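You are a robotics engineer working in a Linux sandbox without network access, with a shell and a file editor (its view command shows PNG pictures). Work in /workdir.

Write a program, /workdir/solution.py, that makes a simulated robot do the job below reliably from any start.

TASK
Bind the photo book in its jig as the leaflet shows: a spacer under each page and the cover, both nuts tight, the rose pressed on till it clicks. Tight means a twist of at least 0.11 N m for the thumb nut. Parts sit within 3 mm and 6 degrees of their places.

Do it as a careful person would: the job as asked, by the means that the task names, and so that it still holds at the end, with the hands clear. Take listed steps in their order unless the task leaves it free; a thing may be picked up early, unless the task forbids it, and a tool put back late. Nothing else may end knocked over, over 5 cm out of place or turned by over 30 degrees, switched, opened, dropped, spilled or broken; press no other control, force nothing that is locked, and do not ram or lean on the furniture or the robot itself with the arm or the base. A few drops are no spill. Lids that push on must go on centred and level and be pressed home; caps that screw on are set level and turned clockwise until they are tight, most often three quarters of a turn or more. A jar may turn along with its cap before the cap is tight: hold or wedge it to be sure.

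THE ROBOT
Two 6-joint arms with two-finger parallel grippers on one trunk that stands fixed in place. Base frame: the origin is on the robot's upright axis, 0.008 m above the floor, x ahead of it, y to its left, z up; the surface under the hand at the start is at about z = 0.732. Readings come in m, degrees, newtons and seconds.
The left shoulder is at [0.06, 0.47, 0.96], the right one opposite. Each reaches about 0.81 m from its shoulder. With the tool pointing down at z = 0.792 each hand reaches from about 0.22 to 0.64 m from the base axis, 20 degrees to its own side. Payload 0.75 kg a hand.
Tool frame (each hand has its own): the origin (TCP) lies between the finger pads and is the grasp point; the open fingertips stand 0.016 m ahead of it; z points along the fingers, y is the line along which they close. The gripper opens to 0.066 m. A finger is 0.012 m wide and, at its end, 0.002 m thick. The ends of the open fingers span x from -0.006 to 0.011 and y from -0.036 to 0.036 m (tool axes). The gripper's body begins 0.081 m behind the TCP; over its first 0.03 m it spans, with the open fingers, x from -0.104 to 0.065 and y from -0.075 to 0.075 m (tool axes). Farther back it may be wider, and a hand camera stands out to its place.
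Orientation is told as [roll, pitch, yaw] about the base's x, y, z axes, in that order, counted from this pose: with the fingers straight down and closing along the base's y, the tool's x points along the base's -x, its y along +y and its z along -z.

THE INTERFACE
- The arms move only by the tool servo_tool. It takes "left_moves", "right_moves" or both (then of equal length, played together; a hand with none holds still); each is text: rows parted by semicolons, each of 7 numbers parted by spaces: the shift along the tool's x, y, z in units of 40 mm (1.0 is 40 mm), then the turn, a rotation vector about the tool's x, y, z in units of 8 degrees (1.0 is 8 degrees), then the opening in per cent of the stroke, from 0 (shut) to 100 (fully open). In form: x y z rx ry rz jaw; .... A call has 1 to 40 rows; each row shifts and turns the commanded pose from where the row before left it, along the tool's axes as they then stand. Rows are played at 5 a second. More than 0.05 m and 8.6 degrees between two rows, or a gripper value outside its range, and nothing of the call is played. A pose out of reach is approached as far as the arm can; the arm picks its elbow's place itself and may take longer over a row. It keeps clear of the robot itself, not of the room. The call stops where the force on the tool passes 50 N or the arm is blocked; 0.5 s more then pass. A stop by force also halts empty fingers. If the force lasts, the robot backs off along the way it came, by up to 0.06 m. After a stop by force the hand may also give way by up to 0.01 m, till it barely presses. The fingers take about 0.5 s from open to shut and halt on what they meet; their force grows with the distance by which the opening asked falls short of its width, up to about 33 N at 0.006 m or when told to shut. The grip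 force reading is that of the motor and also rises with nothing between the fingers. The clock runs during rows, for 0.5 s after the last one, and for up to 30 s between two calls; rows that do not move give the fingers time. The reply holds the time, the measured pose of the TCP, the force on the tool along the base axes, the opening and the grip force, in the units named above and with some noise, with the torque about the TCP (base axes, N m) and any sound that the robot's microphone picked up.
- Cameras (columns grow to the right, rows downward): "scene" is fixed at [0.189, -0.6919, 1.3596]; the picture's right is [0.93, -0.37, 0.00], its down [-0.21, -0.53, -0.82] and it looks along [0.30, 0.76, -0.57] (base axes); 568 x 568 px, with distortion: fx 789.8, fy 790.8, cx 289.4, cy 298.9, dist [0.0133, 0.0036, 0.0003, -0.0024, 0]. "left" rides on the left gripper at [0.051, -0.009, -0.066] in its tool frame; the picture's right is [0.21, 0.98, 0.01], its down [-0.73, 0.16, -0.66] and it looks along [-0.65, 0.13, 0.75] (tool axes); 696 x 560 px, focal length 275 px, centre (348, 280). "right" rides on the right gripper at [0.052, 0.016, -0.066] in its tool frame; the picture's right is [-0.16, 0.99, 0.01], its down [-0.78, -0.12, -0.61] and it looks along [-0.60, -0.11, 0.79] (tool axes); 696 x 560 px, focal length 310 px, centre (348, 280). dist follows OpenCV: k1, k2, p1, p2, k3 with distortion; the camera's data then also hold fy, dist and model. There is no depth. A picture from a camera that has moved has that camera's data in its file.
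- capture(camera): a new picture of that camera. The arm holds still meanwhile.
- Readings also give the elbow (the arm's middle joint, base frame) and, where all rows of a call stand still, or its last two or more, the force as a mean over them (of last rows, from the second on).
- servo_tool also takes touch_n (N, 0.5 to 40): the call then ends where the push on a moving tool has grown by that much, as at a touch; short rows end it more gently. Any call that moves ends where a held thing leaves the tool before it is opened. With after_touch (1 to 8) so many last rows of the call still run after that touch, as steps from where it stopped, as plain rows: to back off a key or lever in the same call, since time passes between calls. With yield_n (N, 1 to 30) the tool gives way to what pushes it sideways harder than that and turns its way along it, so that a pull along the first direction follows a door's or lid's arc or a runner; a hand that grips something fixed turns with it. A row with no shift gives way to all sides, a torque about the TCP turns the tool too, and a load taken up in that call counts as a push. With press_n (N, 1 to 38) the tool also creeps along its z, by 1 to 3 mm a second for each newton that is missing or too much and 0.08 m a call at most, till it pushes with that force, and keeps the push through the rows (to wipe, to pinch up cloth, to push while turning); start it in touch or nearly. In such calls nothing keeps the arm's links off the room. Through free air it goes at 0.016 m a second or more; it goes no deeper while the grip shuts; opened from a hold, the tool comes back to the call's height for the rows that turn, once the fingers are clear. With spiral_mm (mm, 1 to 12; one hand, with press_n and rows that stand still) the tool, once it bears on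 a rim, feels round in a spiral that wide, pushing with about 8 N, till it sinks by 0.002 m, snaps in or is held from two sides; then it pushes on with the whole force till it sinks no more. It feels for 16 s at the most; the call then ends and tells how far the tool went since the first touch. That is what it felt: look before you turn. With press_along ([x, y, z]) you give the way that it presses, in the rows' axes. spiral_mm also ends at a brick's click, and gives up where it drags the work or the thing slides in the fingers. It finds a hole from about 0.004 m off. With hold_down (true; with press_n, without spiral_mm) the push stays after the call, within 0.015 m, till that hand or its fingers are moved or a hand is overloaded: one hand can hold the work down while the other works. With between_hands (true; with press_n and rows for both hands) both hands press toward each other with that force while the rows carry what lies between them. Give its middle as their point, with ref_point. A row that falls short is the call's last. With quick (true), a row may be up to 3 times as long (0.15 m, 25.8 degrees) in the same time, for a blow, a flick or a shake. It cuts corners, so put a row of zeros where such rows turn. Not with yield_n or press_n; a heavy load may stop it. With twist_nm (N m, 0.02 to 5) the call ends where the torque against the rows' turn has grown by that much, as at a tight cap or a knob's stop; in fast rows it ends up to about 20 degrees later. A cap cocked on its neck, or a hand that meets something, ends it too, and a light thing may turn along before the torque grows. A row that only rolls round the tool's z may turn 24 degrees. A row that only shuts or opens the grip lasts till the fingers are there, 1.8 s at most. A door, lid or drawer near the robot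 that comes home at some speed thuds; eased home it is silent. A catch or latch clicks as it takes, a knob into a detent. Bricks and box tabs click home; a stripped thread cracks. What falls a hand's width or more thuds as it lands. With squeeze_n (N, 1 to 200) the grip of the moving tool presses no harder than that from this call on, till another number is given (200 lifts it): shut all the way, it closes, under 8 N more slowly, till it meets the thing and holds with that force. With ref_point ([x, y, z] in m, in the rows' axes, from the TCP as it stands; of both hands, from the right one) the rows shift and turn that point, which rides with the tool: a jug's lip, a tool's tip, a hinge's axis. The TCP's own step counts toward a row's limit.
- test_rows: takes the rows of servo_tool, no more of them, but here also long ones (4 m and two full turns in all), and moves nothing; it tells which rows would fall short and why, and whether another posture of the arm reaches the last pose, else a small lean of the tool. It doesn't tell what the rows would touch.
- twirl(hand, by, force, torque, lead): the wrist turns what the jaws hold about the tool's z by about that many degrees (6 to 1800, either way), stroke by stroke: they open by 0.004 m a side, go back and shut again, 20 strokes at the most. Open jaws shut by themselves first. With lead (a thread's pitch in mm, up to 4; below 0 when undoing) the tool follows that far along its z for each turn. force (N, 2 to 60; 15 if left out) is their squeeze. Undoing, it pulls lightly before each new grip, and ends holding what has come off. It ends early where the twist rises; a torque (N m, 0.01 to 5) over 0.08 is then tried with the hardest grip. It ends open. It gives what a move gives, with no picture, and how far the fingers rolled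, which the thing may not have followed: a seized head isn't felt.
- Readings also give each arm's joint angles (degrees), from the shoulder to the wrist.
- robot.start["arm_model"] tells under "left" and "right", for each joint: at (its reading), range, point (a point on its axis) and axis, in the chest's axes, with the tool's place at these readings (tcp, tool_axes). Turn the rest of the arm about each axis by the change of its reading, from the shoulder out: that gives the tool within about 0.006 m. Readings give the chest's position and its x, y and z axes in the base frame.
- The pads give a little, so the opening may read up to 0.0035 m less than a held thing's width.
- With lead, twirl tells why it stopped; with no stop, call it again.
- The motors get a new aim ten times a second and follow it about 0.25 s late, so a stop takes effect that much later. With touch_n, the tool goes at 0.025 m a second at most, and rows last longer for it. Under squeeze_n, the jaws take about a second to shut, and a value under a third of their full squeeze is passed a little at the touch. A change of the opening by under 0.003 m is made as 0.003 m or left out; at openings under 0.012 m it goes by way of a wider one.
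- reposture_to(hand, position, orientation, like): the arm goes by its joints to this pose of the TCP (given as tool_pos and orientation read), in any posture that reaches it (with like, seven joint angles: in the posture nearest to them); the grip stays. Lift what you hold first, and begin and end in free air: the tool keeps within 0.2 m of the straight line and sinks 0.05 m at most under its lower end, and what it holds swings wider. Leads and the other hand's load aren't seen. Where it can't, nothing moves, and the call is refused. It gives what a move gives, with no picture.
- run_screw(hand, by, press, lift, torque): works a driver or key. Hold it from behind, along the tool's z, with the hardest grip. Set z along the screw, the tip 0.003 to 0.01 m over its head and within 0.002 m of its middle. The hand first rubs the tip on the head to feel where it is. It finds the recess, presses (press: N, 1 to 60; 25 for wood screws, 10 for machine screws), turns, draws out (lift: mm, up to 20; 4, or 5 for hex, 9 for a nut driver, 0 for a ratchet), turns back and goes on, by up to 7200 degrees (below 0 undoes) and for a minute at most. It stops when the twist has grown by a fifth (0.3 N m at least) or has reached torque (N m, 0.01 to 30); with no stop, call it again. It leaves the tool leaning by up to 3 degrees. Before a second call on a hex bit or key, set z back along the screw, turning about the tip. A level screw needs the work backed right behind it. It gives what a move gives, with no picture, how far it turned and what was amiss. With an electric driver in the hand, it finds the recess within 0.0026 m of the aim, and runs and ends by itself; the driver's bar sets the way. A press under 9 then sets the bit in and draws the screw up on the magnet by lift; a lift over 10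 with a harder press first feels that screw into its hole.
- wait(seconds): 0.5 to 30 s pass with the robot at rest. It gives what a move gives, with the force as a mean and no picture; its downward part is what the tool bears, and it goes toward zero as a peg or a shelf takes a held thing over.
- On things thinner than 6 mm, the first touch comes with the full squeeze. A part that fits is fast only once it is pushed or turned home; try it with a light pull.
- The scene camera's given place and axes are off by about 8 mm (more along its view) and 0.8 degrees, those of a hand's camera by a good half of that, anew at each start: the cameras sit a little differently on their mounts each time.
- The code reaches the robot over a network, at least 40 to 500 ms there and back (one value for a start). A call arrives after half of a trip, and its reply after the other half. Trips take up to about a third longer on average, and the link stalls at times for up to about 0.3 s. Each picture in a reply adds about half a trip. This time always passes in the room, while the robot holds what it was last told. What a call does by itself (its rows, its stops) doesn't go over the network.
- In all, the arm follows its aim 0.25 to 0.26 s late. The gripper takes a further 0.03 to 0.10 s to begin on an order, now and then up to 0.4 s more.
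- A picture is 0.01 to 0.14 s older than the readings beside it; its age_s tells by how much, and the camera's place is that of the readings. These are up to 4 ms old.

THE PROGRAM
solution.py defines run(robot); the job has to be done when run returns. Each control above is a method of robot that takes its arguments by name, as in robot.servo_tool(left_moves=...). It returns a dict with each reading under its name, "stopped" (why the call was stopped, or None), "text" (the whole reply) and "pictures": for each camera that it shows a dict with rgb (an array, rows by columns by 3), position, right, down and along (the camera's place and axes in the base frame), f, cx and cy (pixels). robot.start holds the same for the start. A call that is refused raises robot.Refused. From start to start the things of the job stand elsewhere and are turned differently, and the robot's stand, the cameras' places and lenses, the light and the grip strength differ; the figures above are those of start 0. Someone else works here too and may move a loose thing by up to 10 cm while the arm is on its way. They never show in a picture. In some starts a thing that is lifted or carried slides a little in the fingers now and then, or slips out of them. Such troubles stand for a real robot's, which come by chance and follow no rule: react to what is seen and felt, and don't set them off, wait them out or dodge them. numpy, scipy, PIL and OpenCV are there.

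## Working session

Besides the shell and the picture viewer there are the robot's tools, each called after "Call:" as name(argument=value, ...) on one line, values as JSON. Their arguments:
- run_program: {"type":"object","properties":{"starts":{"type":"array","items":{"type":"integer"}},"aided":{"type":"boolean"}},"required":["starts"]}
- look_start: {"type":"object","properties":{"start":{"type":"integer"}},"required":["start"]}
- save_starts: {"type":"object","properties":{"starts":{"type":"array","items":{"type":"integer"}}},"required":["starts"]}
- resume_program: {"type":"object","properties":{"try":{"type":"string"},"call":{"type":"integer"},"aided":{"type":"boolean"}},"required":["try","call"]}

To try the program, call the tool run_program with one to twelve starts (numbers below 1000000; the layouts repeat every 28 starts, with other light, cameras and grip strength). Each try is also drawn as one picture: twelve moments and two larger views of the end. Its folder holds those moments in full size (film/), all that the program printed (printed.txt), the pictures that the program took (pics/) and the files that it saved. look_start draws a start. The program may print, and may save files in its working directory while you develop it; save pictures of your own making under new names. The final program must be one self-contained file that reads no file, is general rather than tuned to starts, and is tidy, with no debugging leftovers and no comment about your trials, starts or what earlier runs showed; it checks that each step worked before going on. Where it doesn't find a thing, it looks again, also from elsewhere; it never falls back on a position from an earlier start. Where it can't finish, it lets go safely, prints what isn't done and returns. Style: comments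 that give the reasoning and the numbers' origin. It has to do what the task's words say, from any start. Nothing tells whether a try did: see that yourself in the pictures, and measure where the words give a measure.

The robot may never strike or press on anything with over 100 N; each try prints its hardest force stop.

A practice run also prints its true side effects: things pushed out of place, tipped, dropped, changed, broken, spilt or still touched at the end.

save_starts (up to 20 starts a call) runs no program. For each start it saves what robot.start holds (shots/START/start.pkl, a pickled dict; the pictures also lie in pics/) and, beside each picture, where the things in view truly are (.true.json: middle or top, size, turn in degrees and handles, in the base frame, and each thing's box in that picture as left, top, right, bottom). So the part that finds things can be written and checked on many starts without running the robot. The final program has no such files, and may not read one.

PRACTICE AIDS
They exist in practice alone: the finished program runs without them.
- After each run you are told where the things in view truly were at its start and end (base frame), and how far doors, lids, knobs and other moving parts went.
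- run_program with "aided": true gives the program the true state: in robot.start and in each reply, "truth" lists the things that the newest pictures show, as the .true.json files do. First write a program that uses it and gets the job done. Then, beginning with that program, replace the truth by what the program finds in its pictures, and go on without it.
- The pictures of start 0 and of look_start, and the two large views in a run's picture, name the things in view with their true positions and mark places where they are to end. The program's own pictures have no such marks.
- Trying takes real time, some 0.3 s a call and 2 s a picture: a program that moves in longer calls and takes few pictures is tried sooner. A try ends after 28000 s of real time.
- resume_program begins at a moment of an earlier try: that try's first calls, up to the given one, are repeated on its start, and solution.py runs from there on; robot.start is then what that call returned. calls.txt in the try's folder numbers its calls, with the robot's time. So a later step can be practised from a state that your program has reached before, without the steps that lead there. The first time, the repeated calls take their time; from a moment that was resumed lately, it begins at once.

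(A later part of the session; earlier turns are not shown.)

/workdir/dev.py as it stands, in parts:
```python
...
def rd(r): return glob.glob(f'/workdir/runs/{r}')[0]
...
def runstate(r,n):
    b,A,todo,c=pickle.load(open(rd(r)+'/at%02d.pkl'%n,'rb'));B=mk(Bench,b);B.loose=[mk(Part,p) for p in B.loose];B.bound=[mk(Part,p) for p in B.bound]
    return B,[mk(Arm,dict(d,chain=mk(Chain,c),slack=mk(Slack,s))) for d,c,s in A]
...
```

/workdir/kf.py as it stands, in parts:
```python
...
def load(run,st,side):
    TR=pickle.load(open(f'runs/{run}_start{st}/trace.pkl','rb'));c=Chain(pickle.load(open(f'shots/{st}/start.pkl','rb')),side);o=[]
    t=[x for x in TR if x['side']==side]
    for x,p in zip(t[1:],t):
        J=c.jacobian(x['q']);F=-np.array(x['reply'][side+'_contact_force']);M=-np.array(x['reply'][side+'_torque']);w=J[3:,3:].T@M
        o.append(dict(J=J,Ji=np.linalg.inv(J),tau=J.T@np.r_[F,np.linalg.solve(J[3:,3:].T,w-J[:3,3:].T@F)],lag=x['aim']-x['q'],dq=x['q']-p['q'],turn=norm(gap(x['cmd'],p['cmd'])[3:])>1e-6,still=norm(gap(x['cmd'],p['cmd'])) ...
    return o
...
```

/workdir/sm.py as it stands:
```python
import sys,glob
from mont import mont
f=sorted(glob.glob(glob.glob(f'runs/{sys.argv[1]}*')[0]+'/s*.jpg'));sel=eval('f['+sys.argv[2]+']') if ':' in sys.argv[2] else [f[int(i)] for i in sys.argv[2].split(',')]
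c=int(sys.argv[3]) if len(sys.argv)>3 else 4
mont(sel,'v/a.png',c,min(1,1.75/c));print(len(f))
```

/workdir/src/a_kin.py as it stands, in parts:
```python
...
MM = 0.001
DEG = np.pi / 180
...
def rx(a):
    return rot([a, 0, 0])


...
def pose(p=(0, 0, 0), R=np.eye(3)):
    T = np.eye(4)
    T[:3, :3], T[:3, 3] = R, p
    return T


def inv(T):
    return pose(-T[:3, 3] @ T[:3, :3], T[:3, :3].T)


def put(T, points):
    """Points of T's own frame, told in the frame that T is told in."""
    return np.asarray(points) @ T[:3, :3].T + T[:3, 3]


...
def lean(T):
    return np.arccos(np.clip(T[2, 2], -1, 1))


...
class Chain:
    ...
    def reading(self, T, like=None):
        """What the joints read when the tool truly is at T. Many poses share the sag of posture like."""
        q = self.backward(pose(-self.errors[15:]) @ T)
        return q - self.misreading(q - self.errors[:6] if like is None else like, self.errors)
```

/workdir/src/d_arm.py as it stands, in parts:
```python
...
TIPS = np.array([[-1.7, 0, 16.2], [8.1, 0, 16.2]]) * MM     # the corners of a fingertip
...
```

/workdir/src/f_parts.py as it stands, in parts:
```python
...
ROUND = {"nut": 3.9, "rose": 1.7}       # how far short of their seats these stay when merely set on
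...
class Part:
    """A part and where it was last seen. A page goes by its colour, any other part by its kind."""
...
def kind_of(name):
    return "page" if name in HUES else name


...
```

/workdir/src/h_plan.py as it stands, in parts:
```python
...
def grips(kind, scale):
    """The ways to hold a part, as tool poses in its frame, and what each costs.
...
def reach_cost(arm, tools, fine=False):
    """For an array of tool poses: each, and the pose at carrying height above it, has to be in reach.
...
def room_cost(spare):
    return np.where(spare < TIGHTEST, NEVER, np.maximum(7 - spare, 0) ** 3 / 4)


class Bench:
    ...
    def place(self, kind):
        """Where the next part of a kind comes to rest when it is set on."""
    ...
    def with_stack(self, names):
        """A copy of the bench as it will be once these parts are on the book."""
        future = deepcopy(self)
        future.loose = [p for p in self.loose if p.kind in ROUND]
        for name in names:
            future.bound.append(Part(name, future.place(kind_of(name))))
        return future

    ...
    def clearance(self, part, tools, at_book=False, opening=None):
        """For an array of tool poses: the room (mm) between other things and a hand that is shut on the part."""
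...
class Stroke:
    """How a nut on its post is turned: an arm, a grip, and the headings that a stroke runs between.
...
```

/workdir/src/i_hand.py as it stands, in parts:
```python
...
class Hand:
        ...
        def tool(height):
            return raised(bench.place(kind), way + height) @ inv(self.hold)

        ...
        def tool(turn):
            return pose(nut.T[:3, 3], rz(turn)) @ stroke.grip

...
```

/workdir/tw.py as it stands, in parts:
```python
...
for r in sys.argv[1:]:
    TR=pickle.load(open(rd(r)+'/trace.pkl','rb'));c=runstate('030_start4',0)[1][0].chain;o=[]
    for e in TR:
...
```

```bash
cd /workdir && cat > t.py <<'E'
from t3 import *
names=['spacer','pink','spacer','blue','spacer','yellow','spacer','green','spacer','cover','nut','nut','rose']
for r in ('034_start25','034_start26','034_start23'):
    B0,A=runstate(r,0)
    print(r)
    for n in (0,1,8,9,10,11,12):
        B=B0.with_stack(names[:n]);k=kind_of(names[n])
        G,own=grips(k,B.scale)
        for roll in ((0,4,7,10) if k=='spacer' else (0,)):
            T=B.place(k)@pose(R=rx(roll*DEG))
            t=T@G
            c=np.array([reach_cost(a,t,True) for a in A])+room_cost(B.clearance(Part(names[n],T),t,True))+own
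            i=np.unravel_index(c.argmin(),c.shape)
            q=A[i[0]].chain.reading(t[i[1:]])
            g=G[i[1:]]
            print(' ',n,k,roll,A[i[0]].side,'cost %.0f own %.0f'%(c.min(),own[i[2]]),'tilt %.0f u %.0f'%(180-lean(g)/DEG,g[0,3]/MM),'skew %.0f roll %.0f'%(g[0,1]/DEG,g[2,1]/DEG) if k not in ROUND else '',(q/DEG).round())
        if k=='nut':
            B=B0.with_stack(names[:n+1])
            try:
                s=Stroke(B,A,B.bound[-1]);print('     stroke',s.arm.side,'tilt %.0f span %.0f'%(180-lean(s.grip)/DEG,(s.first-s.last)/DEG))
            except Trouble as e: print('     ',e)
E
python t.py; grep -h tighten runs/03[2-4]*/log.txt | grep span | awk '{print $5,$7}' | sort -n | uniq -c | tr '\n' ';'
```

```text
034_start25
  0 spacer 0 right cost 1000 own 0 tilt 20 u 15 skew 0 roll 0 [ 35.  79.  11.  15.  79. 119.]
  0 spacer 4 right cost 9 own 2 tilt 40 u 29 skew 0 roll 0 [30. 68. 41. 40. 54. 94.]
  0 spacer 7 right cost 4 own 2 tilt 40 u 29 skew 0 roll 0 [30. 66. 46. 41. 50. 90.]
  0 spacer 10 right cost 2 own 1 tilt 35 u 28 skew 0 roll 0 [32. 64. 47. 33. 47. 95.]
  1 page 0 right cost 5 own 1 tilt 35 u 28 skew 0 roll 0 [ 32.  67.  41.  34.  59. 101.]
  8 spacer 0 right cost 6 own 4 tilt 40 u 49 skew 0 roll 0 [28. 65. 41. 40. 61. 96.]
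  8 spacer 4 right cost 3 own 3 tilt 35 u 48 skew 0 roll 0 [30. 63. 44. 33. 57. 98.]
  8 spacer 7 right cost 2 own 2 tilt 35 u 38 skew 0 roll 0 [31. 62. 46. 33. 53. 97.]
  8 spacer 10 right cost 1 own 1 tilt 30 u 27 skew 0 roll 0 [ 34.  62.  43.  24.  53. 104.]
  9 cover 0 right cost 2 own 2 tilt 35 u 38 skew 0 roll 0 [ 31.  62.  45.  34.  60. 101.]
  10 nut 0 right cost 3 own 3 tilt 25 u 2  [  42.   59.   45.  -15.   54. -151.]
     stroke right tilt 30 span 85
  11 nut 0 left cost 5 own 5 tilt 35 u -7  [ -38.   61.   46.  -19.   41. -146.]
     stroke left tilt 35 span 50
  12 rose 0 right cost 3 own 3 tilt 25 u 2  [  46.   59.   46.  -13.   53. -156.]
034_start26
  0 spacer 0 right cost 1000 own 0 tilt 20 u 14 skew 0 roll 0 [ 38.  80.  11.  16.  78. 118.]
  0 spacer 4 left cost 13 own 2 tilt 35 u -38 skew -0 roll 0 [ -29.   69.   40.  -33.   52. -102.]
  0 spacer 7 left cost 6 own 2 tilt 40 u -29 skew -0 roll 0 [-29.  67.  46. -41.  46. -93.]
  0 spacer 10 left cost 3 own 1 tilt 35 u -28 skew -0 roll 0 [ -31.   66.   46.  -33.   44. -100.]
  1 page 0 left cost 22 own 3 tilt 40 u -39 skew -0 roll 0 [-28.  65.  49. -44.  51. -95.]
  8 spacer 0 left cost 5 own 4 tilt 40 u -49 skew -0 roll 0 [-26.  66.  43. -41.  56. -98.]
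  8 spacer 4 left cost 3 own 3 tilt 35 u -47 skew -0 roll 0 [ -28.   64.   45.  -33.   53. -102.]
  8 spacer 7 left cost 2 own 2 tilt 35 u -38 skew -0 roll 0 [ -29.   63.   46.  -32.   49. -101.]
  8 spacer 10 left cost 1 own 1 tilt 30 u -36 skew -0 roll 0 [ -31.   62.   46.  -24.   49. -108.]
  9 cover 0 left cost 2 own 2 tilt 35 u -38 skew -0 roll 0 [ -29.   63.   45.  -34.   56. -105.]
  10 nut 0 left cost 7 own 7 tilt 40 u -8  [ -39.   64.   45.   -8.   33. -163.]
     stroke left tilt 40 span 30
  11 nut 0 left cost 3 own 3 tilt 25 u -5  [ -35.   60.   45.   -6.   50. -161.]
     stroke left tilt 30 span 75
  12 rose 0 left cost 4 own 3 tilt 25 u -5  [ -39.   62.   43.   -3.   51. -167.]
034_start23
  0 spacer 0 right cost 0 own 0 tilt 20 u 15 skew 0 roll 0 [ 25.  59.  56.  20.  55. 109.]
  0 spacer 4 right cost 0 own 0 tilt 20 u 15 skew 0 roll 0 [ 26.  56.  61.  20.  48. 108.]
  0 spacer 7 right cost 0 own 0 tilt 20 u 15 skew 0 roll 0 [ 27.  55.  65.  19.  44. 108.]
  0 spacer 10 right cost 0 own 0 tilt 20 u 15 skew 0 roll 0 [ 27.  53.  69.  18.  39. 108.]
  1 page 0 right cost 16 own 0 tilt 20 u -15 skew 0 roll 0 [ 29.  58.  56.  20.  54. 113.]
  8 spacer 0 right cost 0 own 0 tilt 20 u 15 skew 0 roll 0 [ 25.  56.  56.  20.  58. 110.]
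  8 spacer 4 right cost 0 own 0 tilt 20 u 15 skew 0 roll 0 [ 26.  53.  62.  19.  51. 110.]
  8 spacer 7 right cost 0 own 0 tilt 20 u 15 skew 0 roll 0 [ 27.  52.  65.  18.  46. 109.]
  8 spacer 10 right cost 0 own 0 tilt 20 u 15 skew 0 roll 0 [ 27.  50.  69.  17.  42. 109.]
  9 cover 0 right cost 0 own 0 tilt 20 u 15 skew 0 roll 0 [ 27.  52.  64.  21.  54. 110.]
  10 nut 0 right cost 0 own 0 tilt 5 u 4  [ 28.  57.  48.   4.  70. 121.]
     stroke right tilt 0 span 335
  11 nut 0 right cost 1 own 1 tilt 15 u 1  [  37.   59.   46.   -8.   60. -151.]
     stroke right tilt 20 span 100
  12 rose 0 right cost 0 own 0 tilt 0 u 1  [  34.   60.   44.   -0.   75. -164.]
     21 0 335;      1 5 145;      2 5 150;      1 5 160;      1 5 170;      1 10 110;      1 10 140;      1 10 145;      1 15 100;      2 15 105;      3 15 120;      2 15 130;      1 15 85;      1 15 90;      2 20 100;      3 20 105;      1 20 50;      2 20 80;      4 20 85;      1 25 60;      2 25 70;      3 25 80;      1 30 70;
```

```bash
cd /workdir && awk '/SAVED at11/,0' runs/034_start23/log.txt | grep -v 'home\| in \[' | tr -s ' ' | cut -c1-170 | head -70
```

```text
126 SAVED at11 call 655 t 1269.5
126 nut right cost 3.6 [ 662.11 -243.41 741.7 ] tilt 20 u -5 t 1269.5
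126 bow [-30. -51.96 0. ] 0.0
126 book [-0.55 -0.31 0.15 0.01 0.01 -0.08] q0.94
126 posts [ 0.18 0.2 -0.03] q0.79 0.96
127 see nut [ 0.02 -0.82 -0.15 0.19 0.26 0. ] z8.75 q0.92
128 see nut [-0.4 -0.2 -0.8 0.51 2.4 -9.44] z8.10 q0.94
129 shut op 17.8 gf 32.8 F [12.8, 6.5, -0.5] M [-0.11, 0.23, -0.05]
129 hold [ 0.63 -0.38 -0.92 5.43 5.69 5.87] q0.81 op17.8
130 hold [-0.02 0.13 0.84 -0.35 0.01 -0. ] q0.94 op17.8
131 book [ 0.28 -0.07 -0.18 0.02 0. 0.18] q0.93
131 posts [0. 0. 0.] q0.00 0.02
131 hold [ 0.02 -0.06 -0.09 0.38 0.17 0. ] q0.89 op17.8
132 book [-0.17 -0.12 0.02 0.02 0.01 -0. ] q0.94
132 posts [0. 0. 0.] q0.00 0.02
132 see nut [-1.26 1.14 0.57 0.07 0.19 -0. ] z52.38 q0.86
133 book [-0.28 -0.34 0.37 0.01 0.01 0.46] q0.96
133 posts [0. 0. 0.] q0.00 0.02
134 bow [-40. -69.28 0. ] 0.0
138 inspect [ 6.82 13.52 3.28 3.08 1.7 33.16] q0.82 seat [ 4.84 14.51 3.74 3.08 1.7 33.15]
138 RESEAT cost 1019.0
138 tighten right tilt 20 span 105 t 1343.2
138 bow [-20. -34.64 0. ] 0.0
138 see nut [ 0.7 0.31 -0.51 0.07 -0.04 -0. ] z53.11 q0.94
139 see nut [-0.16 0.02 -0.04 1.03 0.59 -0. ] z53.06 q0.92
140 book [ 0.34 0.52 -0.02 0.01 0.01 0.01] q0.95
140 stroke [0 4 0 6 8] lv-0.9 lo [ 0.6 -5.7 -0.4 -0.9 0.1] hi [ 2.6 -0.8 0.1 -0. 1. ] op17.8 proud 4.5
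140 see nut [-13.59 -12.47 1.52 4.91 5.13 3.25] z52.99 q0.93
141 book [ 0.46 -1.27 -0.04 -0. -0. -0. ] q0.10
142 TROUBLE tighten the book does not lie as it did
142 bow [-10. -17.32 0. ] 0.0
146 inspect [ -9.62 -11.58 -0.21 3.05 2.37 6.55] q0.92 seat [-6. 5.23 3.59 3.67 1.43 39.68]
146 RESEAT cost 28.1
146 see cover [ 0.3 0.15 0.04 0.08 0.21 -0.03] z34.96 q0.90
147 see cover [ 0.18 0.01 -0.21 -0.1 0. 0.01] z34.76 q0.88
148 shut op 57.1 gf 33.1 F [18.4, 10.6, 3.6] M [-0.37, 0.25, 0.1]
148 lower [ 1.25 0.68 5.28 0.3 -0.62 0.05]
148 lower [ 0.64 0.39 5.41 0.22 -0.42 0.09]
148 lower [ 0.04 0.09 5.73 0.13 -0.22 0.13]
148 lower [ 2.14 0.58 4.96 0.38 -0.83 -0.09]
148 lower [ 1.14 0.29 5.18 0.29 -0.63 -0.15]
148 lower [ 0.14 -0.01 5.4 0.21 -0.42 -0.11]
148 lower [ 3.84 0.28 5.14 0.46 -1.03 -0.23]
148 lower [ 3.03 -0.4 5.18 0.41 -0.72 0.34]
148 lower [ 0.93 -0.41 5.5 0.21 -0.42 -0.31]
148 lower [ 3.74 0.28 5.11 0.54 -1.24 -0.27]
148 lower [ 1.63 -0.4 5.18 0.4 -0.73 0.23]
148 lower [ 0.54 0.49 5.08 0.39 -0.54 -0.63]
148 lower [ 4.33 0.09 4.69 0.84 -1.55 0.07]
148 lower [-1.28 -0.2 4.85 0.58 -0.94 0.09]
148 lower [ 4.49 4.97 6.58 1.03 -1.38 -0.29]
148 lower [ 1.42 -0.68 5.39 0.62 -0.45 -0.11]
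148 lower [-0.37 -0. 5.39 0.4 -0.44 -0.51]
148 see cover [ 4.06 0.23 -2.01 0.52 4.67 0.25] z30.64 q0.80
153 inspect [-0.02 0.36 0.96 -0.61 -3.25 0.03] q0.81 seat [ 0.07 0.19 0.19 0.1 1.09 -0.42]
153 tighten right tilt 15 span 120 t 1467.8
153 bow [-20. -34.64 0. ] 0.0
153 see nut [ 18.33 3.74 -13.54 8.11 -9.97 4. ] z39.46 q0.50
154 TROUBLE tighten the part is no longer where it was
154 bow [-10. -17.32 0. ] 0.0
158 inspect [ 0.67 -0.08 -0.15 0.34 0.49 0.02] q0.91 seat [ 0.43 0.32 0.04 0.34 0.49 -0.41]
158 tighten right tilt 15 span 120 t 1498.2
158 bow [-20. -34.64 0. ] 0.0
158 see nut [-0.62 0.28 0.08 0.17 -0.07 0. ] z53.08 q0.40
159 TROUBLE tighten the part is no longer where it was
159 bow [-10. -17.32 0. ] 0.0
163 inspect [ 0.18 -0.24 0.06 0.12 0.46 0.02] q0.88 seat [ 0.33 0.15 0.1 0.12 0.46 -0.39]
163 tighten right tilt 15 span 120 t 1528.4
163 bow [-20. -34.64 0. ] 0.0
163 see nut [-2.19 -0.11 0.43 -0.14 -3.3 2.72] z53.42 q0.46
```

```bash
cd /workdir && python sm.py 034_start23 132,133,134,135,136,137 3; cat src/e_survey.py; grep -n 'HEARD' runs/034_start23/log.txt; cat runs/034_start23/printed.txt | tail -15
```

```text
164
# ------------------------------------------------------------------------------ survey

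# Looks for the calibration: the spot looked at (x, and y toward the arm's own side), the
# hand's yaw and tilt in degrees, and the camera's height. They turn every wrist joint widely,
# which tells the errors apart, and together they cover the bench.
LOOKS = [(0.42, 0.05, 20, 5, 0.32), (0.45, 0.18, -10, 10, 0.28), (0.45, 0.05, -50, 25, 0.20),
         (0.50, 0.10, -105, 25, 0.26), (0.36, 0.05, -90, 5, 0.18), (0.33, 0.20, 20, 25, 0.26),
         (0.42, 0.05, 50, 0, 0.18), (0.42, 0.15, 100, 25, 0.20), (0.35, 0.05, 150, 5, 0.20),
         (0.50, 0.15, 170, 25, 0.24)]


def park(arm):
    rest = pose([0.3, 0.45 * arm.sign, 1.0], DOWN)
    if norm(gap(arm.T, rest)[:3]) > 0.05:
        arm.travel(rest)


def look_at(arm, x, y, yaw, tilt, height, farthest=0.47):
    """A picture of a spot from above, or from as near there as the arm stands steadily.

    The hand stays short of x = farthest, where the leaflet may stand.
    """
    poses, strays = [], []
    for turn, far, way in product((0, -15, 15, -30, 30), np.arange(0, 0.2, 0.02), np.arange(0, 360, 45) * DEG):
        R = tool_axes((turn - arm.sign * yaw) * DEG, tilt * DEG)
        sight = R @ [-0.3, 0, 1]
        eye = [x, y, TABLE_GUESS + 0.01] + sight * height / sight[2] + far * rz(way)[0]
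        poses.append(pose(eye - R @ arm.chain.given_mount[:3, 3], R))
        strays.append(far + abs(turn) * MM)
    poses = np.array(poses)
    q = arm.chain.reading(poses, arm.q)
    margins = [room(q) / DEG - 5, (q[:, 2] - STEADY_ELBOW) / DEG, arm.from_walls(poses) / MM - 30, (farthest - poses[:, 0, 3]) / MM]
    arm.travel(poses[np.argmax(np.minimum(margins, 0).sum(0) - 20 * np.array(strays))])
    return arm.look()


def survey(arms, dice):
    """Pictures of the whole bench, from slightly different places each time."""
    views = []
    for arm, other in (arms, arms[::-1]):
        park(other)
        arm.jaw, (dx, dy) = STROKE, dice.uniform(-0.01, 0.01, 2)
        views += [look_at(arm, x + dx, (y + dy) * arm.sign, *rest) for x, y, *rest in LOOKS]
    return views


Looking again, since the book does not lie as it did.
Looking again, since the part is no longer where it was.
Looking again, since the part is no longer where it was.
Looking again, since the part is no longer where it was.
Not done: nut, rose (4 tries at it failed).
```

View /workdir/v/a.png

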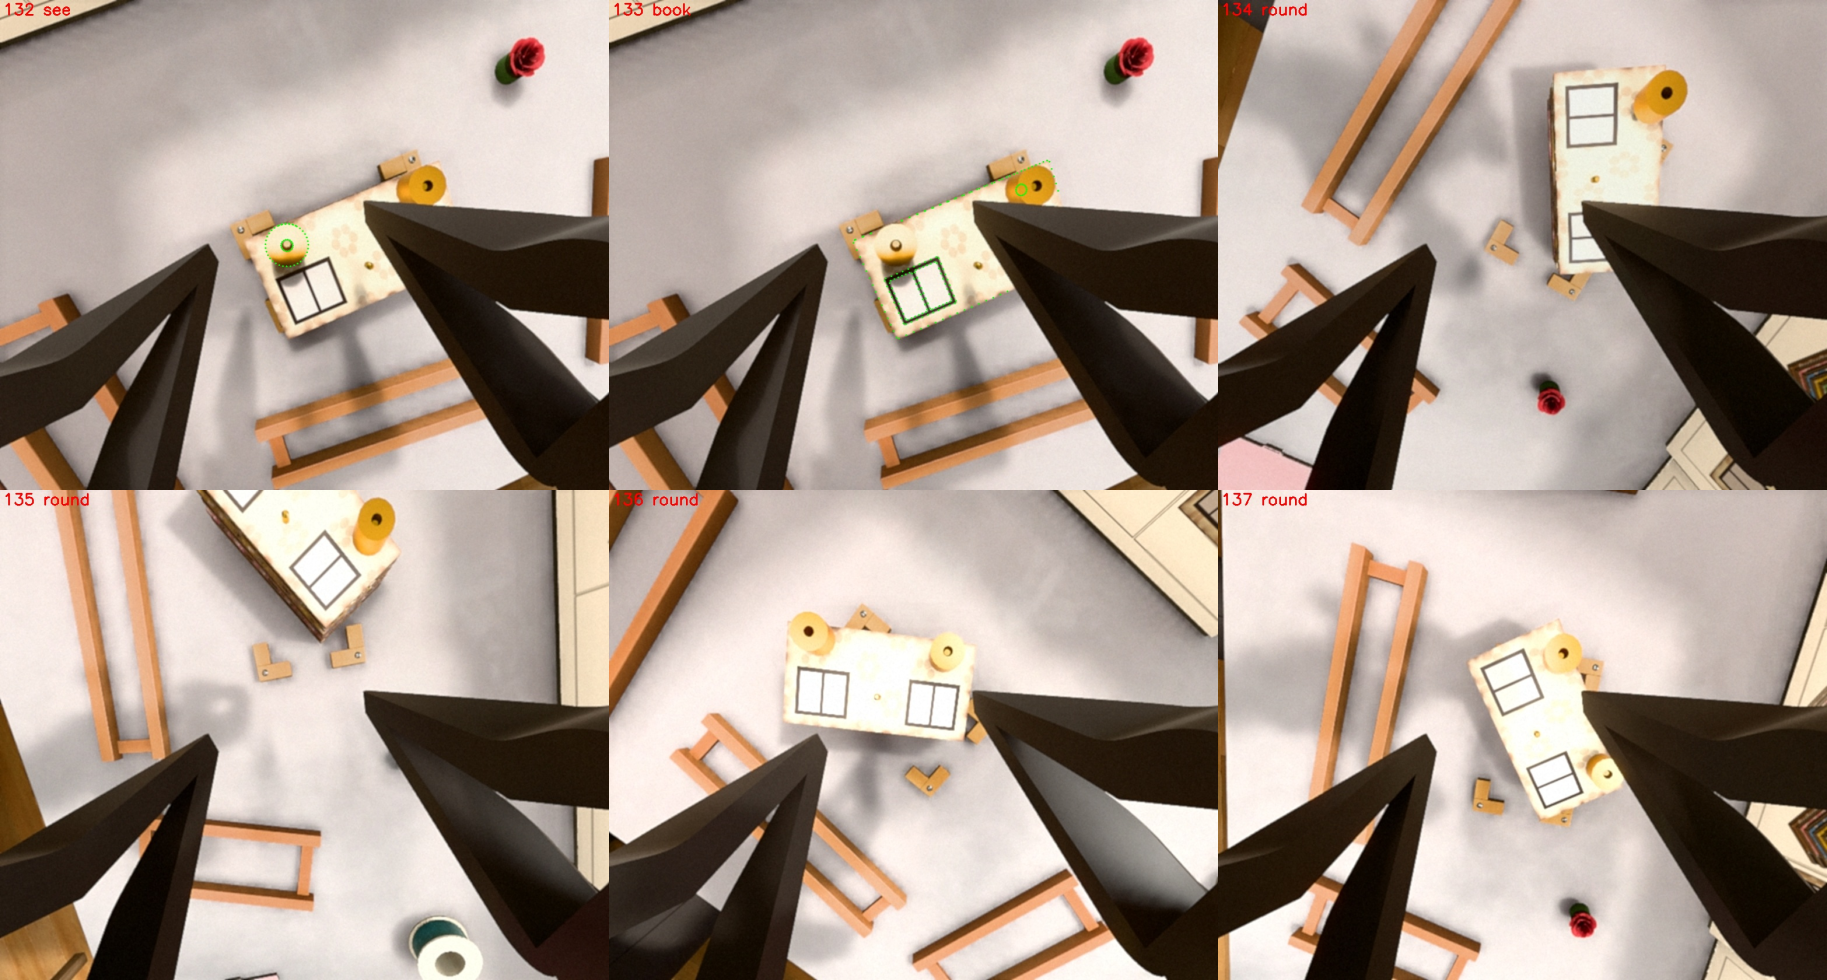

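```bash
cd /workdir && cat > t.py <<'E'
from t3 import *
r='034_start23'
B,A=runstate(r,11);a=A[0]
T=pickle.load(open(rd(r)+'/trace.pkl','rb'))
for e in T:
    if e['side']=='right' and 1305<e['reply']['t']<1330:
        P=a.chain.tool(e['q']);print(e['reply']['t'],e['n'],put(inv(B.book)@P,TIPS).ravel()/MM,'op',e['reply']['right_opening'],(e['q']/DEG).round(),((e['aim']-e['q'])/DEG)[:3],e['x'][[1,2,7,8]]/DEG,e['reply']['right_contact_force'])
E
python t.py
```

```text
1306.0 2 [-36.01  19.38  49.33 -35.48  28.28  53.4 ] op 0.0178 [  43.   63.   39.  -25.   67. -120.] [-0.2   0.09  0.04] [-0.9   0.55  0.88  0.33] [-16.6, -14.1, 4.2]
1307.2 2 [-36.25  19.56  49.62 -35.71  28.46  53.69] op 0.0178 [  43.   63.   39.  -25.   67. -120.] [-0.06 -0.75  0.37] [-0.91  0.53  0.88  0.33] [6.4, 4.8, -2.6]
1308.4 2 [-35.56  19.08  49.54 -35.01  27.98  53.6 ] op 0.0178 [  43.   63.   39.  -25.   68. -120.] [-0.1  -0.92  0.25] [-0.88  0.55  0.87  0.33] [12.1, 10.4, -3.4]
1309.6 2 [-35.67  19.3   49.55 -35.12  28.2   53.62] op 0.0178 [  43.   63.   39.  -25.   68. -120.] [-0.07 -0.66  0.81] [-0.87  0.54  0.87  0.33] [2.8, 3.6, 0.9]
1310.8 2 [-35.37  18.64  45.26 -34.84  27.54  49.33] op 0.0178 [  43.   63.   40.  -26.   67. -120.] [-0.08 -0.78  0.8 ] [-0.88  0.57  0.87  0.33] [9.2, 9.0, -0.4]
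1312.0 2 [-35.06  18.45  44.16 -34.54  27.35  48.21] op 0.0178 [  43.   63.   40.  -26.   67. -120.] [-0.38 -0.74  0.62] [-0.88  0.57  0.87  0.33] [-3.1, -4.8, 0.6]
1314.0 1 [-33.69  19.87  42.56 -33.16  28.77  46.61] op 0.0238 [  42.   63.   40.  -26.   67. -120.] [-0.19 -0.92  0.66] [-0.88  0.57  0.87  0.33] [12.1, 12.1, -0.9]
1316.4 8 [-33.2   19.59  53.67 -32.71  28.52  57.69] op 0.0238 [  42.   63.   39.  -25.   69. -121.] [-0.13 -2.5   1.51] [-0.88  0.57  0.87  0.33] [5.0, 3.7, -7.0]
1317.6 1 [-33.2   19.59  53.67 -32.71  28.52  57.69] op 0.066 [  42.   63.   39.  -25.   69. -121.] [-0.13 -2.5   1.51] [-0.98  0.67  0.87  0.34] [7.7, 7.6, -7.6]
1329.8 43 [ 41.11 -24.91  75.16  34.9  -31.27  79.28] op 0.066 [23. 54. 52. 23. 81. 67.] [-0.14 -1.99  1.15] [-0.98  0.67  0.87  0.34] [13.3, 5.6, -4.8]
```

```bash
cd /workdir && sed -n 1,75p src/b_view.py; cat src/c_fit.py | sed -n 55,135p; tail -22 runs/034_start24/printed.txt | cut -c1-150
```

```text
# ---------------------------------------------------------------------------- pictures

def given_pose(picture):
    axes = np.c_[picture["right"], picture["down"], picture["along"]]
    return pose(picture["position"], rot(turn_of(axes)))


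# One finger in the tool's frame, its pad at y = 0 (mm, traced from pictures of the hand).
FINGER = np.array([[-2, 0, 16.5], [7.8, 0, 16.5], [-2, 2.6, 16.5], [7.8, 2.6, 16.5],
                   [-41, 10, -85], [21, 6, -45], [-41, 48, -85], [22, 29, -45], [19, 22, -26]]) * MM


class View:
    """A hand camera's picture, with the joint angles that it was taken at."""

    def __init__(self, chain, picture, opening):
        self.chain, self.opening = chain, opening
        self.f = picture["f"]
        self.centre = np.array([picture["cx"], picture["cy"]]) - 0.5
        self.rgb = np.ascontiguousarray(picture["rgb"], np.uint8)
        if "dist" in picture:
            K = np.array([[self.f, 0, self.centre[0]], [0, self.f, self.centre[1]], [0, 0, 1]])
            lens = K.copy()
            lens[1, 1] = picture["fy"]
            self.rgb = cv2.undistort(self.rgb, lens, np.array(picture["dist"], float), None, K)
        self.q = chain.backward(given_pose(picture) @ inv(chain.given_mount))
        self.place()

    def place(self, slip=np.zeros(6)):
        """Works out the camera's pose, and the pixels that the fingers leave free."""
        self.T = nudged(self.chain.camera(self.q), slip)
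        self.tool = self.T @ inv(self.chain.mount())
        self.free = np.ones(self.rgb.shape[:2], np.uint8)
        for side in (1, -1):
            self.hide(put(self.tool, (FINGER + [0, self.opening / 2, 0]) * [1, side, 1]))
        self.field = edge_field(self.rgb, self.free, 1.5)

    def hide(self, corners):
        """Leaves out the pixels that a convex body covers."""
        points = put(inv(self.T), corners)
        pixels = points[:, :2] / np.maximum(points[:, 2:], 2 * MM) * self.f + self.centre
        hull = cv2.convexHull(pixels.round().astype(np.int32))
        cv2.fillConvexPoly(self.free, hull, 0)
        cv2.polylines(self.free, [hull], True, 0, 5)

    def pixels(self, points):
        p = put(inv(self.T), points)
        depth = p[..., 2:]
        return np.where(depth > 5 * MM, p[..., :2] / np.maximum(depth, MM) * self.f + self.centre, -99)

    def sees(self, pixels):
        return sample(self.free, pixels, cv2.INTER_NEAREST) > 0


def sample(image, pixels, how=cv2.INTER_LINEAR):
    grid = pixels if pixels.ndim == 3 else pixels[None]
    values = cv2.remap(image, grid.astype(np.float32), None, how)
    return values if pixels.ndim == 3 else values[0]


def level_grid(low, high, step, z):
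    """Points of a level plane; the first index runs along x, the second along y."""
    x, y = np.meshgrid(np.arange(low[0], high[0], step), np.arange(low[1], high[1], step), indexing="ij")
    return np.stack([x, y, np.full_like(x, z)], -1)


# ------------------------------------------------------------------------- calibration

TABLE_GUESS = 0.732                     # the task's figure; good to a centimetre or two
BENCH = np.array([0.12, -0.48]), np.array([0.74, 0.44])     # what lies between the arms


def shared_points(views):
    """Marks on the table that two pictures share: (picture, pixel) twice, and a rough place.

            beside, above = norm(np.maximum(d, 0)) + np.minimum(d.max(-1), 0) - r, points[..., 2] - top
            found.append(np.where(above > 0, np.hypot(np.maximum(beside, 0), above), beside))
        return np.min(found, 0)


def find_edges(view, shape, T, scale, reach):
    """Seeks the picture's edge across each edge point of the shape, up to reach (m) away.

    Gives the points, their normals in the picture, where along these the edges lie (px),
    how far that is from the shape (px), and how clear each edge is (0 to 1).
    """
    rows = shape.edges(put(inv(T), view.T[:3, 3]) / (MM * scale))
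    at, ahead, out = (view.pixels(put(T, (rows[:, :3] + d) * MM * scale))
                      for d in (0, rows[:, 3:6] / 10, rows[:, 6:9] / 10))
    seen = view.sees(at)
    rows, at, tangent, out = rows[seen], at[seen], (ahead - at)[seen], (out - at)[seen]
    if len(rows) == 0:
        return None
    tangent /= norm(tangent)[:, None] + 1e-9
    normal = tangent[:, ::-1] * [1, -1]
    normal *= np.where(np.sum(normal * out, 1) < 0, -1, 1)[:, None]
    span = max(1.5, reach * view.f / norm(view.T[:3, 3] - T[:3, 3]))
    steps = np.arange(-int(2 * span) - 3, int(2 * span) + 4) / 2
    line = at[:, None] + steps[:, None] * normal[:, None]
    profile = sum(sample(view.rgb, line + k * tangent[:, None]).astype(float) for k in (-1.5, -0.5, 0.5, 1.5)) / 4
    slope = profile[:, 2:] - profile[:, :-2]
    steep = norm(slope) / np.sqrt(3)
    # An edge between two dark things counts for more than the same step between light ones.
    strength = steep / np.sqrt((profile[:, 1:-1].mean(-1) + 15) / 128)
    shade = rows[:, 9:10] * (reach > 0.8 * MM)      # it only guides the search, since glare can reverse it
    peak = ((steep[:, 1:-1] >= steep[:, 2:]) & (steep[:, 1:-1] > steep[:, :-2])
            & (slope[:, 1:-1].sum(-1) * shade <= 0) & view.sees(line)[:, 2:-2])
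    merit = peak * np.minimum(strength[:, 1:-1], 25) * np.exp(-(steps[2:-2] / span) ** 2)
    i, k = np.arange(len(rows)), merit.argmax(1) + 1
    a, b, c = steep[i, k - 1], steep[i, k], steep[i, k + 1]
    off = steps[k + 1] + np.clip((a - c) / np.minimum(a - 2 * b + c, -1e-6) / 4, -0.25, 0.25)
    clear = np.clip((strength[i, k] - 2) / 5, 0, 1) * peak[i, k - 1]        # the grain is 1 to 2 levels
    return rows[:, :3] * MM, normal, np.sum(normal * at, 1) + off, off, clear


class Fit:
    """A shape's pose, refined until its edges lie on those of the pictures.

    spread tells how far the pose may be from its first guess, along and about the part's own
    axes, and in scale. matched is the share of the edge points in view that found an edge;
    quality is the same, but less if little of the shape is in view.
    """

    def __init__(self, views, shape, T, scale, spread, reaches=(4, 2.5, 1.5, 1, 0.7)):
        guess, first_scale = T, scale
        axes = np.eye(7)
        axes[:3, :3] = axes[3:6, 3:6] = T[:3, :3]
        prior = axes @ np.diag(1 / np.square(spread)) @ axes.T
        for reach in reaches:
            found = [(v, find_edges(v, shape, T, scale, reach * MM)) for v in views]
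            for soften in (1, 0.5, 0.25):
                H, g = prior.copy(), prior @ np.r_[gap(guess, T), scale - first_scale]
                for view, edges in found:
                    if edges is None:
                        continue
                    points, normal, target, _, clear = edges
                    arm = points @ T[:3, :3].T
                    p = put(inv(view.T), arm * scale + T[:3, 3])
                    flat = np.sum(normal * p[:, :2], 1) / p[:, 2]
                    miss = flat * view.f + normal @ view.centre - target
                    J = (np.c_[normal, -flat] * view.f / p[:, 2:]) @ view.T[:3, :3].T
                    J = np.c_[J, np.cross(arm * scale, J), np.sum(J * arm, 1)]
                    blur = np.maximum(0.5, soften * reach * MM * view.f / p[:, 2])
                    weight = clear / (1 + (miss / blur) ** 2) ** 2
                    H += (J.T * weight) @ J
                    g += (J.T * weight) @ miss
                step = -np.linalg.solve(H, g)
                T, scale = nudged(T, step), scale + step[6]
        self.T, self.scale = T, scale
        found = [find_edges(v, shape, T, scale, 0) for v in views]
        hits = np.concatenate([[0]] + [e[4] * np.exp(-(e[3] / 1.2) ** 4) for e in found if e is not None])
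        self.seen = len(hits) / len(shape.rows) #DBG
        self.matched = hits.mean()
        self.quality = self.matched * min(1, len(hits) / len(shape.rows) / 0.3)


    self.bench = Bench(views, calibrate([arm.chain for arm in self.arms], views))
                 ~~~~~^^^^^^^^^^^^^^^^^^^^^^^^^^^^^^^^^^^^^^^^^^^^^^^^^^^^^^^^^^^
  File "solution.py", line 1103, in __init__
    self.update(views, kind)
    ~~~~~~~~~~~^^^^^^^^^^^^^
  File "solution.py", line 1189, in update
    fits = find(views, kind, self.scale, self.table + height, left,
                lambda T: 1 if any(overlap(kind, p.T, T) for p in alike) else doubt(T), guesses)
  File "solution.py", line 966, in find
    fit = Fit(near, SHAPES[kind], T, scale, [5 * MM] * 3 + [6 * DEG] * 3 + [scale_doubt], (2, 1.5, 1, 0.7))
  File "solution.py", line 458, in __init__
    found = [(v, find_edges(v, shape, T, scale, reach * MM)) for v in views]
                 ~~~~~~~~~~^^^^^^^^^^^^^^^^^^^^^^^^^^^^^^^^
  File "solution.py", line 418, in find_edges
    seen = view.sees(at)
  File "solution.py", line 233, in sees
    return sample(self.free, pixels, cv2.INTER_NEAREST) > 0
           ~~~~~~^^^^^^^^^^^^^^^^^^^^^^^^^^^^^^^^^^^^^^
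  File "solution.py", line 238, in sample
    values = cv2.remap(image, grid.astype(np.float32), None, how)
cv2.error: OpenCV(4.12.0) /io/opencv/modules/imgproc/src/imgwarp.cpp:1703: error: (-215:Assertion failed) !_map1.empty() in function 'remap'
```

```bash
cd /workdir && cat src/g_seek.py; sed -n 1,54p src/c_fit.py
```

```text
# ----------------------------------------------------------------------------- seeking

def edge_field(rgb, usable, blur):
    """Each pixel's edge as a complex number: twice the normal's angle, and a length that
    nears 1 for any clear edge. Exposure and colour cast then hardly matter, and prints
    such as dots cancel out along a line."""
    image = np.sqrt(rgb.astype(np.float32) + 10)
    slope = cv2.Sobel(image, -1, 1, 0) + 1j * cv2.Sobel(image, -1, 0, 1)
    field = (slope ** 2).sum(-1) / ((abs(slope) ** 2).sum(-1) + 10) * cv2.erode(usable, np.ones((3, 3)))
    return cv2.GaussianBlur(np.dstack([field.real, field.imag]).astype(np.float32), (0, 0), blur)


def level_edges(view, grid):
    """A picture's edges on a level grid of 2 mm, and which cells it shows."""
    pixels = view.pixels(grid)
    seen = view.sees(pixels) & (norm(view.T[:3, 3] - grid) < 2.2 * (view.T[2, 3] - grid[0, 0, 2]))
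    smooth = cv2.GaussianBlur(view.rgb, (0, 0), 0.7 * MM * view.f / (view.T[2, 3] - grid[0, 0, 2]))
    field = edge_field(sample(smooth, pixels), seen.astype(np.uint8), 0.6)
    return field[..., 0] + 1j * field[..., 1], seen


def sightings(views, shape, scale, z, turns):
    """Where one picture by itself shows the shape level at height z: (camera's place, pose), the best first."""
    size, step, found = 256, 2 * MM, []
    rows, stencils = shape.rows[(shape.rows[:, 10] >= 0) & (shape.rows[:, 2] < 5)], []
    for turn in turns:
        points, out = rows[:, :3] @ rz(turn).T * scale * MM / step, rows[:, 6:9] @ rz(turn).T
        stencil = np.zeros((size, size), np.complex64)
        np.add.at(stencil, tuple(points[:, :2].round().astype(int).T), (out[:, 1] + 1j * out[:, 0]) ** 2 / len(rows))
        stencils.append(np.conj(fft.fft2(stencil)))
    stencils = np.array(stencils)
    for view in views:
        low = view.T[:2, 3] - size * step / 2
        grid = level_grid(low, low + (size - 0.5) * step, step, z)
        match = fft.ifft2(fft.fft2(level_edges(view, grid)[0]) * stencils).real
        best = match.max(0) * np.all((grid[..., :2] > BENCH[0]) & (grid[..., :2] < BENCH[1]), -1)
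        for i, j in np.argwhere((best == ndimage.maximum_filter(best, 9)) & (best > 0.25)):
            found.append((best[i, j], view.T[:3, 3], pose(grid[i, j], rz(turns[match[:, i, j].argmax()]))))
    return [f[1:] for f in sorted(found, key=lambda f: -f[0])]


def settle(views, shape, T, scale, spread, ray):
    """Random search near T for the pose that suits all pictures; a Fit can finish from there.

    spread is along and about the part's axes; ray is a further doubt, along a line of sight.
    """
    dice = np.random.default_rng(0)
    steps = dice.normal(size=(400, 6)) * spread
    steps[:, :3] += dice.normal(size=(400, 1)) * (ray @ T[:3, :3])
    outlines = [shape.edges(put(inv(T), v.T[:3, 3]) / MM)[::1 + len(shape.rows) // 80] for v in views]
    for _ in range(9):
        R = T[:3, :3] @ Rotation.from_rotvec(steps[:, 3:]).as_matrix()
        score = np.zeros(len(steps))
        for view, rows in zip(views, outlines):
            at, ahead = (view.pixels((rows[:, :3] + d) @ R.swapaxes(1, 2) * scale * MM + put(T, steps[:, None, :3]))
                         for d in (0, rows[:, 3:6]))
            normal = (ahead - at) @ [1j, -1]
            normal /= abs(normal) + 1e-9
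            score += ((sample(view.field, at) @ [1, -1j]) * normal ** 2).real.mean(1)
        best = steps[np.argsort(-score)[:25]]
        jitter = dice.multivariate_normal(np.zeros(6), 0.6 * np.cov(best.T), 175, check_valid="ignore")
        steps = np.r_[best, np.tile(best, (7, 1)) + jitter]
    return T @ pose(best[0, :3], rot(best[0, 3:]))


def nearest(views, T, count=8):
    """The pictures that show a place best."""
    showing = [v for v in views if v.sees(v.pixels(T[None, :3, 3]))[0]]
    return sorted(showing, key=lambda v: norm(v.T[:3, 3] - T[:3, 3]))[:count]


def tint(views, kind, T, scale):
    """Hue (degrees), saturation and value of a part's top. A page's blank photos serve as white."""
    ring = np.array([rz(a)[:, 0] for a in range(12)]) * 6
    rim = np.array([[x, y, 4] for x in range(-40, 41, 10) for y in (-23, 3)])
    colours = []
    for view in views:
        pixels = view.pixels(put(T, (rim if kind == "page" else ring) * MM * scale))
        whites = view.pixels(put(T, np.r_[ring + [22, -10, 4], ring + [-22, -10, 4]] * MM * scale))
        if view.sees(pixels).any() and (kind != "page" or view.sees(whites).any()):
            white = np.median(sample(view.rgb, whites)[view.sees(whites)], 0) if kind == "page" else 255
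            colours.append(np.median(sample(view.rgb, pixels)[view.sees(pixels)], 0) / (white + 1))
    return cv2.cvtColor(np.float32([[np.median(colours or [np.zeros(3)], 0)]]), cv2.COLOR_RGB2HSV)[0, 0]


def name_by_colour(kind, hue, saturation, value):
    """The name of a part with this shape and colour, or None if the kit has no such part."""
    if kind == "page":
        return min(HUES, key=lambda name: abs(wrap((HUES[name] - hue) * DEG)))
    crimson = abs(wrap((hue + 6) * DEG)) < 25 * DEG and saturation > 0.55
    suits = {"cover": value > 0.4, "spacer": value < 0.65 and saturation < 0.45, "nut": not crimson, "rose": crimson}
    return kind if suits[kind] else None


# Over several pictures, right fits reach a quality of 0.85 to 1 and wrong ones about 0.7.
# A leaning spacer shows fewer edges, and the rose's petals make a poor circle.
LEAST_QUALITY = {"back": 0.74, "page": 0.74, "cover": 0.76, "spacer": 0.74, "nut": 0.78, "rose": 0.58}


def find(views, kind, scale, z, count, doubt, guesses=(), scale_doubt=1e-4):
    """Named fits of up to count parts of a kind that lie about at height z, or near a guessed pose.

    doubt(T) is what an unlikely pose takes off a fit's quality.
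    """
    turns = [0] if kind in ROUND else np.arange(0, 180, 3) if kind == "spacer" else np.arange(0, 360, 4)
    starts = [(T[:3, 3] + UP, T) for T in guesses] + sightings(views, SHAPES[kind], scale, z, np.array(turns) * DEG)[:120]
    rolls = [0, 55, -55] if kind == "spacer" else [0]           # a strip may lean on its long edge
    spread = np.array([3 * MM, 2 * MM, 2 * MM, (20 if kind == "spacer" else 4) * DEG, 4 * DEG, 2 * DEG])
    fits = []
    for roll, (eye, T) in product(rolls, starts):
        sure = [f for f in fits if f.merit > 0.08]
        if len(sure) >= count:
            break
        ray = (T[:3, 3] - eye) / norm(T[:3, 3] - eye)
        near = nearest(views, T)
        if len(near) < 2 or any(norm(np.cross(f.T[:3, 3] - eye, ray)) < 8 * MM for f in sure):
            continue
        T = settle(near, SHAPES[kind], T @ pose(R=rx(roll * DEG)), scale, spread, ray * 7 * MM)
        fit = Fit(near, SHAPES[kind], T, scale, [5 * MM] * 3 + [6 * DEG] * 3 + [scale_doubt], (2, 1.5, 1, 0.7))
        fit.name = name_by_colour(kind, *tint(near, kind, fit.T, scale))
        if kind == "rose":
            fit.T = Blossom(near, levelled(fit.T), scale, 3 * spread).T
        fit.merit = fit.quality - LEAST_QUALITY[kind] - doubt(fit.T)
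        rivals = [f for f in fits if overlap(kind, f.T, fit.T)]
        if fit.name and fit.merit > max([0] + [f.merit for f in rivals]):
            fits = [f for f in fits if f not in rivals] + [fit]
    return sorted(fits, key=lambda f: -f.merit)[:count]


class Blossom:
    """The rose's place near T, from the middle of its red patch: the petals' edges would mislead a Fit."""

    def __init__(self, views, T, scale, spread):
        step, radius, middle = 0.25 * MM, PETALS * MM * scale, put(T, UP * PETALS_Z * MM * scale)
        grid = put(T, level_grid([-0.025] * 2, [0.025] * 2, step, PETALS_Z * MM * scale))
        H, g, self.quality = T[:3, :3] @ np.diag((step / spread[:3]) ** 2) @ T[:3, :3].T, np.zeros(3), 0
        for view in views:
            pixels = view.pixels(grid)
            r, green, b = np.moveaxis(sample(view.rgb, pixels) + 8.0, -1, 0)
            seen = view.sees(pixels)
            red = seen & (r > 1.6 * green) & (r > 1.5 * b) & (green - b < 0.35 * (r - green))    # wood is yellower
            patches, count = ndimage.label(ndimage.binary_fill_holes(red))
            if count == 0:
                continue
            red = disc = patches == 1 + np.bincount(patches.ravel())[1:].argmax()
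            for _ in range(30):         # what the fingers hide is taken to be as the disc has it
                centre = grid[red | (disc & ~seen)].mean(0)
                disc = norm(grid - centre) < radius
            agreement = (red & disc).sum() / (red | (disc & seen)).sum()
            if agreement > 0.7:
                sight = (centre - view.T[:3, 3]) / norm(centre - view.T[:3, 3])
                across = np.eye(3) - np.outer(sight, sight)
                H, g, self.quality = H + across, g + across @ (centre - middle), max(self.quality, agreement)
        self.T = pose(np.linalg.solve(H, g)) @ T


def refit(views, kind, T, scale, spread):
    """Fits a part near T; spread (mm and degrees, in its own axes) is how far off it is likely to be."""
    spread = np.array(spread) * np.repeat([MM, DEG], 3)
    if kind == "rose":
        return Blossom(views, T, scale, spread)
    fit = Fit(views, SHAPES[kind], T, scale, [*spread, 1e-4], (2, 1.5, 1, 0.7))
    for wider in (1, 2.5):
        if fit.quality < 0.88:
            guess = settle(views, SHAPES[kind], T, scale, wider * spread, np.zeros(3))
            other = Fit(views, SHAPES[kind], guess, scale, [*spread, 1e-4], (2, 1.5, 1, 0.7))
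            fit = other if other.quality > fit.quality + 0.04 else fit
    return fit


# ------------------------------------------------------------- shapes and edge fitting

class Shape:
    """The edges of a part: upright boxes and cylinders, given in mm.

    A box is (x, y, half length, half width, bottom, top, shade), a cylinder is
    (x, y, radius, bottom, top, shade). Where bottom equals top it is only an outline.
    Shade is 1 for what is lighter than its surroundings, -1 for darker, 0 for either.
    """

    def __init__(self, boxes=(), cylinders=()):
        self.boxes, self.cylinders = list(boxes), list(cylinders)
        rows = []                       # point, tangent, outward, shade, > 0 on top and < 0 at the bottom
        for x, y, a, b, bottom, top, shade in boxes:
            for out, reach, half in (((1, 0), a, b), ((-1, 0), a, b), ((0, 1), b, a), ((0, -1), b, a)):
                for t in np.linspace(1 - half, half - 1, int(4 + half / 2.5)):
                    for z in {bottom, top}:
                        rows.append([x + out[0] * reach - out[1] * t, y + out[1] * reach + out[0] * t, z,
                                     -out[1], out[0], 0, *out, 0, shade, 2 * z - bottom - top])
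        for x, y, r, bottom, top, shade in cylinders:
            for a in np.linspace(0, 2 * np.pi, int(12 + 2.5 * r), endpoint=False):
                c, s = np.cos(a), np.sin(a)
                for z in {bottom, top}:
                    rows.append([x + r * c, y + r * s, z, -s, c, 0, c, s, 0, shade, 2 * z - bottom - top])
        self.rows = np.array(rows, float)

    def edges(self, eye):
        """The rows that can be seen from eye (mm, in the part's frame)."""
        low = self.rows[:, 2].min()
        if eye[2] < low / 2:            # a spacer on its edge, or a nut on its side, looks the same from below
            rows = self.edges([eye[0], eye[1], low - eye[2]])
            rows[:, 2] = low - rows[:, 2]
            return rows
        facing = np.sum((eye - self.rows[:, :3]) * self.rows[:, 6:9], 1) > 0
        rows = self.rows.copy()
        rows[facing & (rows[:, 10] > 0), 9] = 0         # beyond this edge lies the part's own side
        grazing = eye[2] < 0.2 * norm(eye)
        rows = [rows[facing & (rows[:, 10] != 0) if grazing else facing | (rows[:, 10] >= 0)]]
        for x, y, r, bottom, top, shade in self.cylinders:
            away = np.hypot(eye[0] - x, eye[1] - y)
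            if top > bottom and away > 1.5 * r:
                for a in np.arctan2(eye[1] - y, eye[0] - x) + np.array([1, -1]) * np.arccos(r / away):
                    c, s = np.cos(a), np.sin(a)
                    rows.append([[x + r * c, y + r * s, z, 0, 0, 1, c, s, 0, shade, 0]
                                 for z in np.arange(bottom + 0.5, top, 2)])
        return np.vstack(rows)

    def distance(self, points):
        """How far points (mm) are from the part; for one in it or under it, below 0."""
        solids = ([(x, y, a, b, 0, top) for x, y, a, b, _, top, _ in self.boxes]
                  + [(x, y, 0, 0, r, top) for x, y, r, _, top, _ in self.cylinders])
        found = []
        for x, y, a, b, r, top in solids:
            d = abs(points[..., :2] - [x, y]) - [a, b]
```

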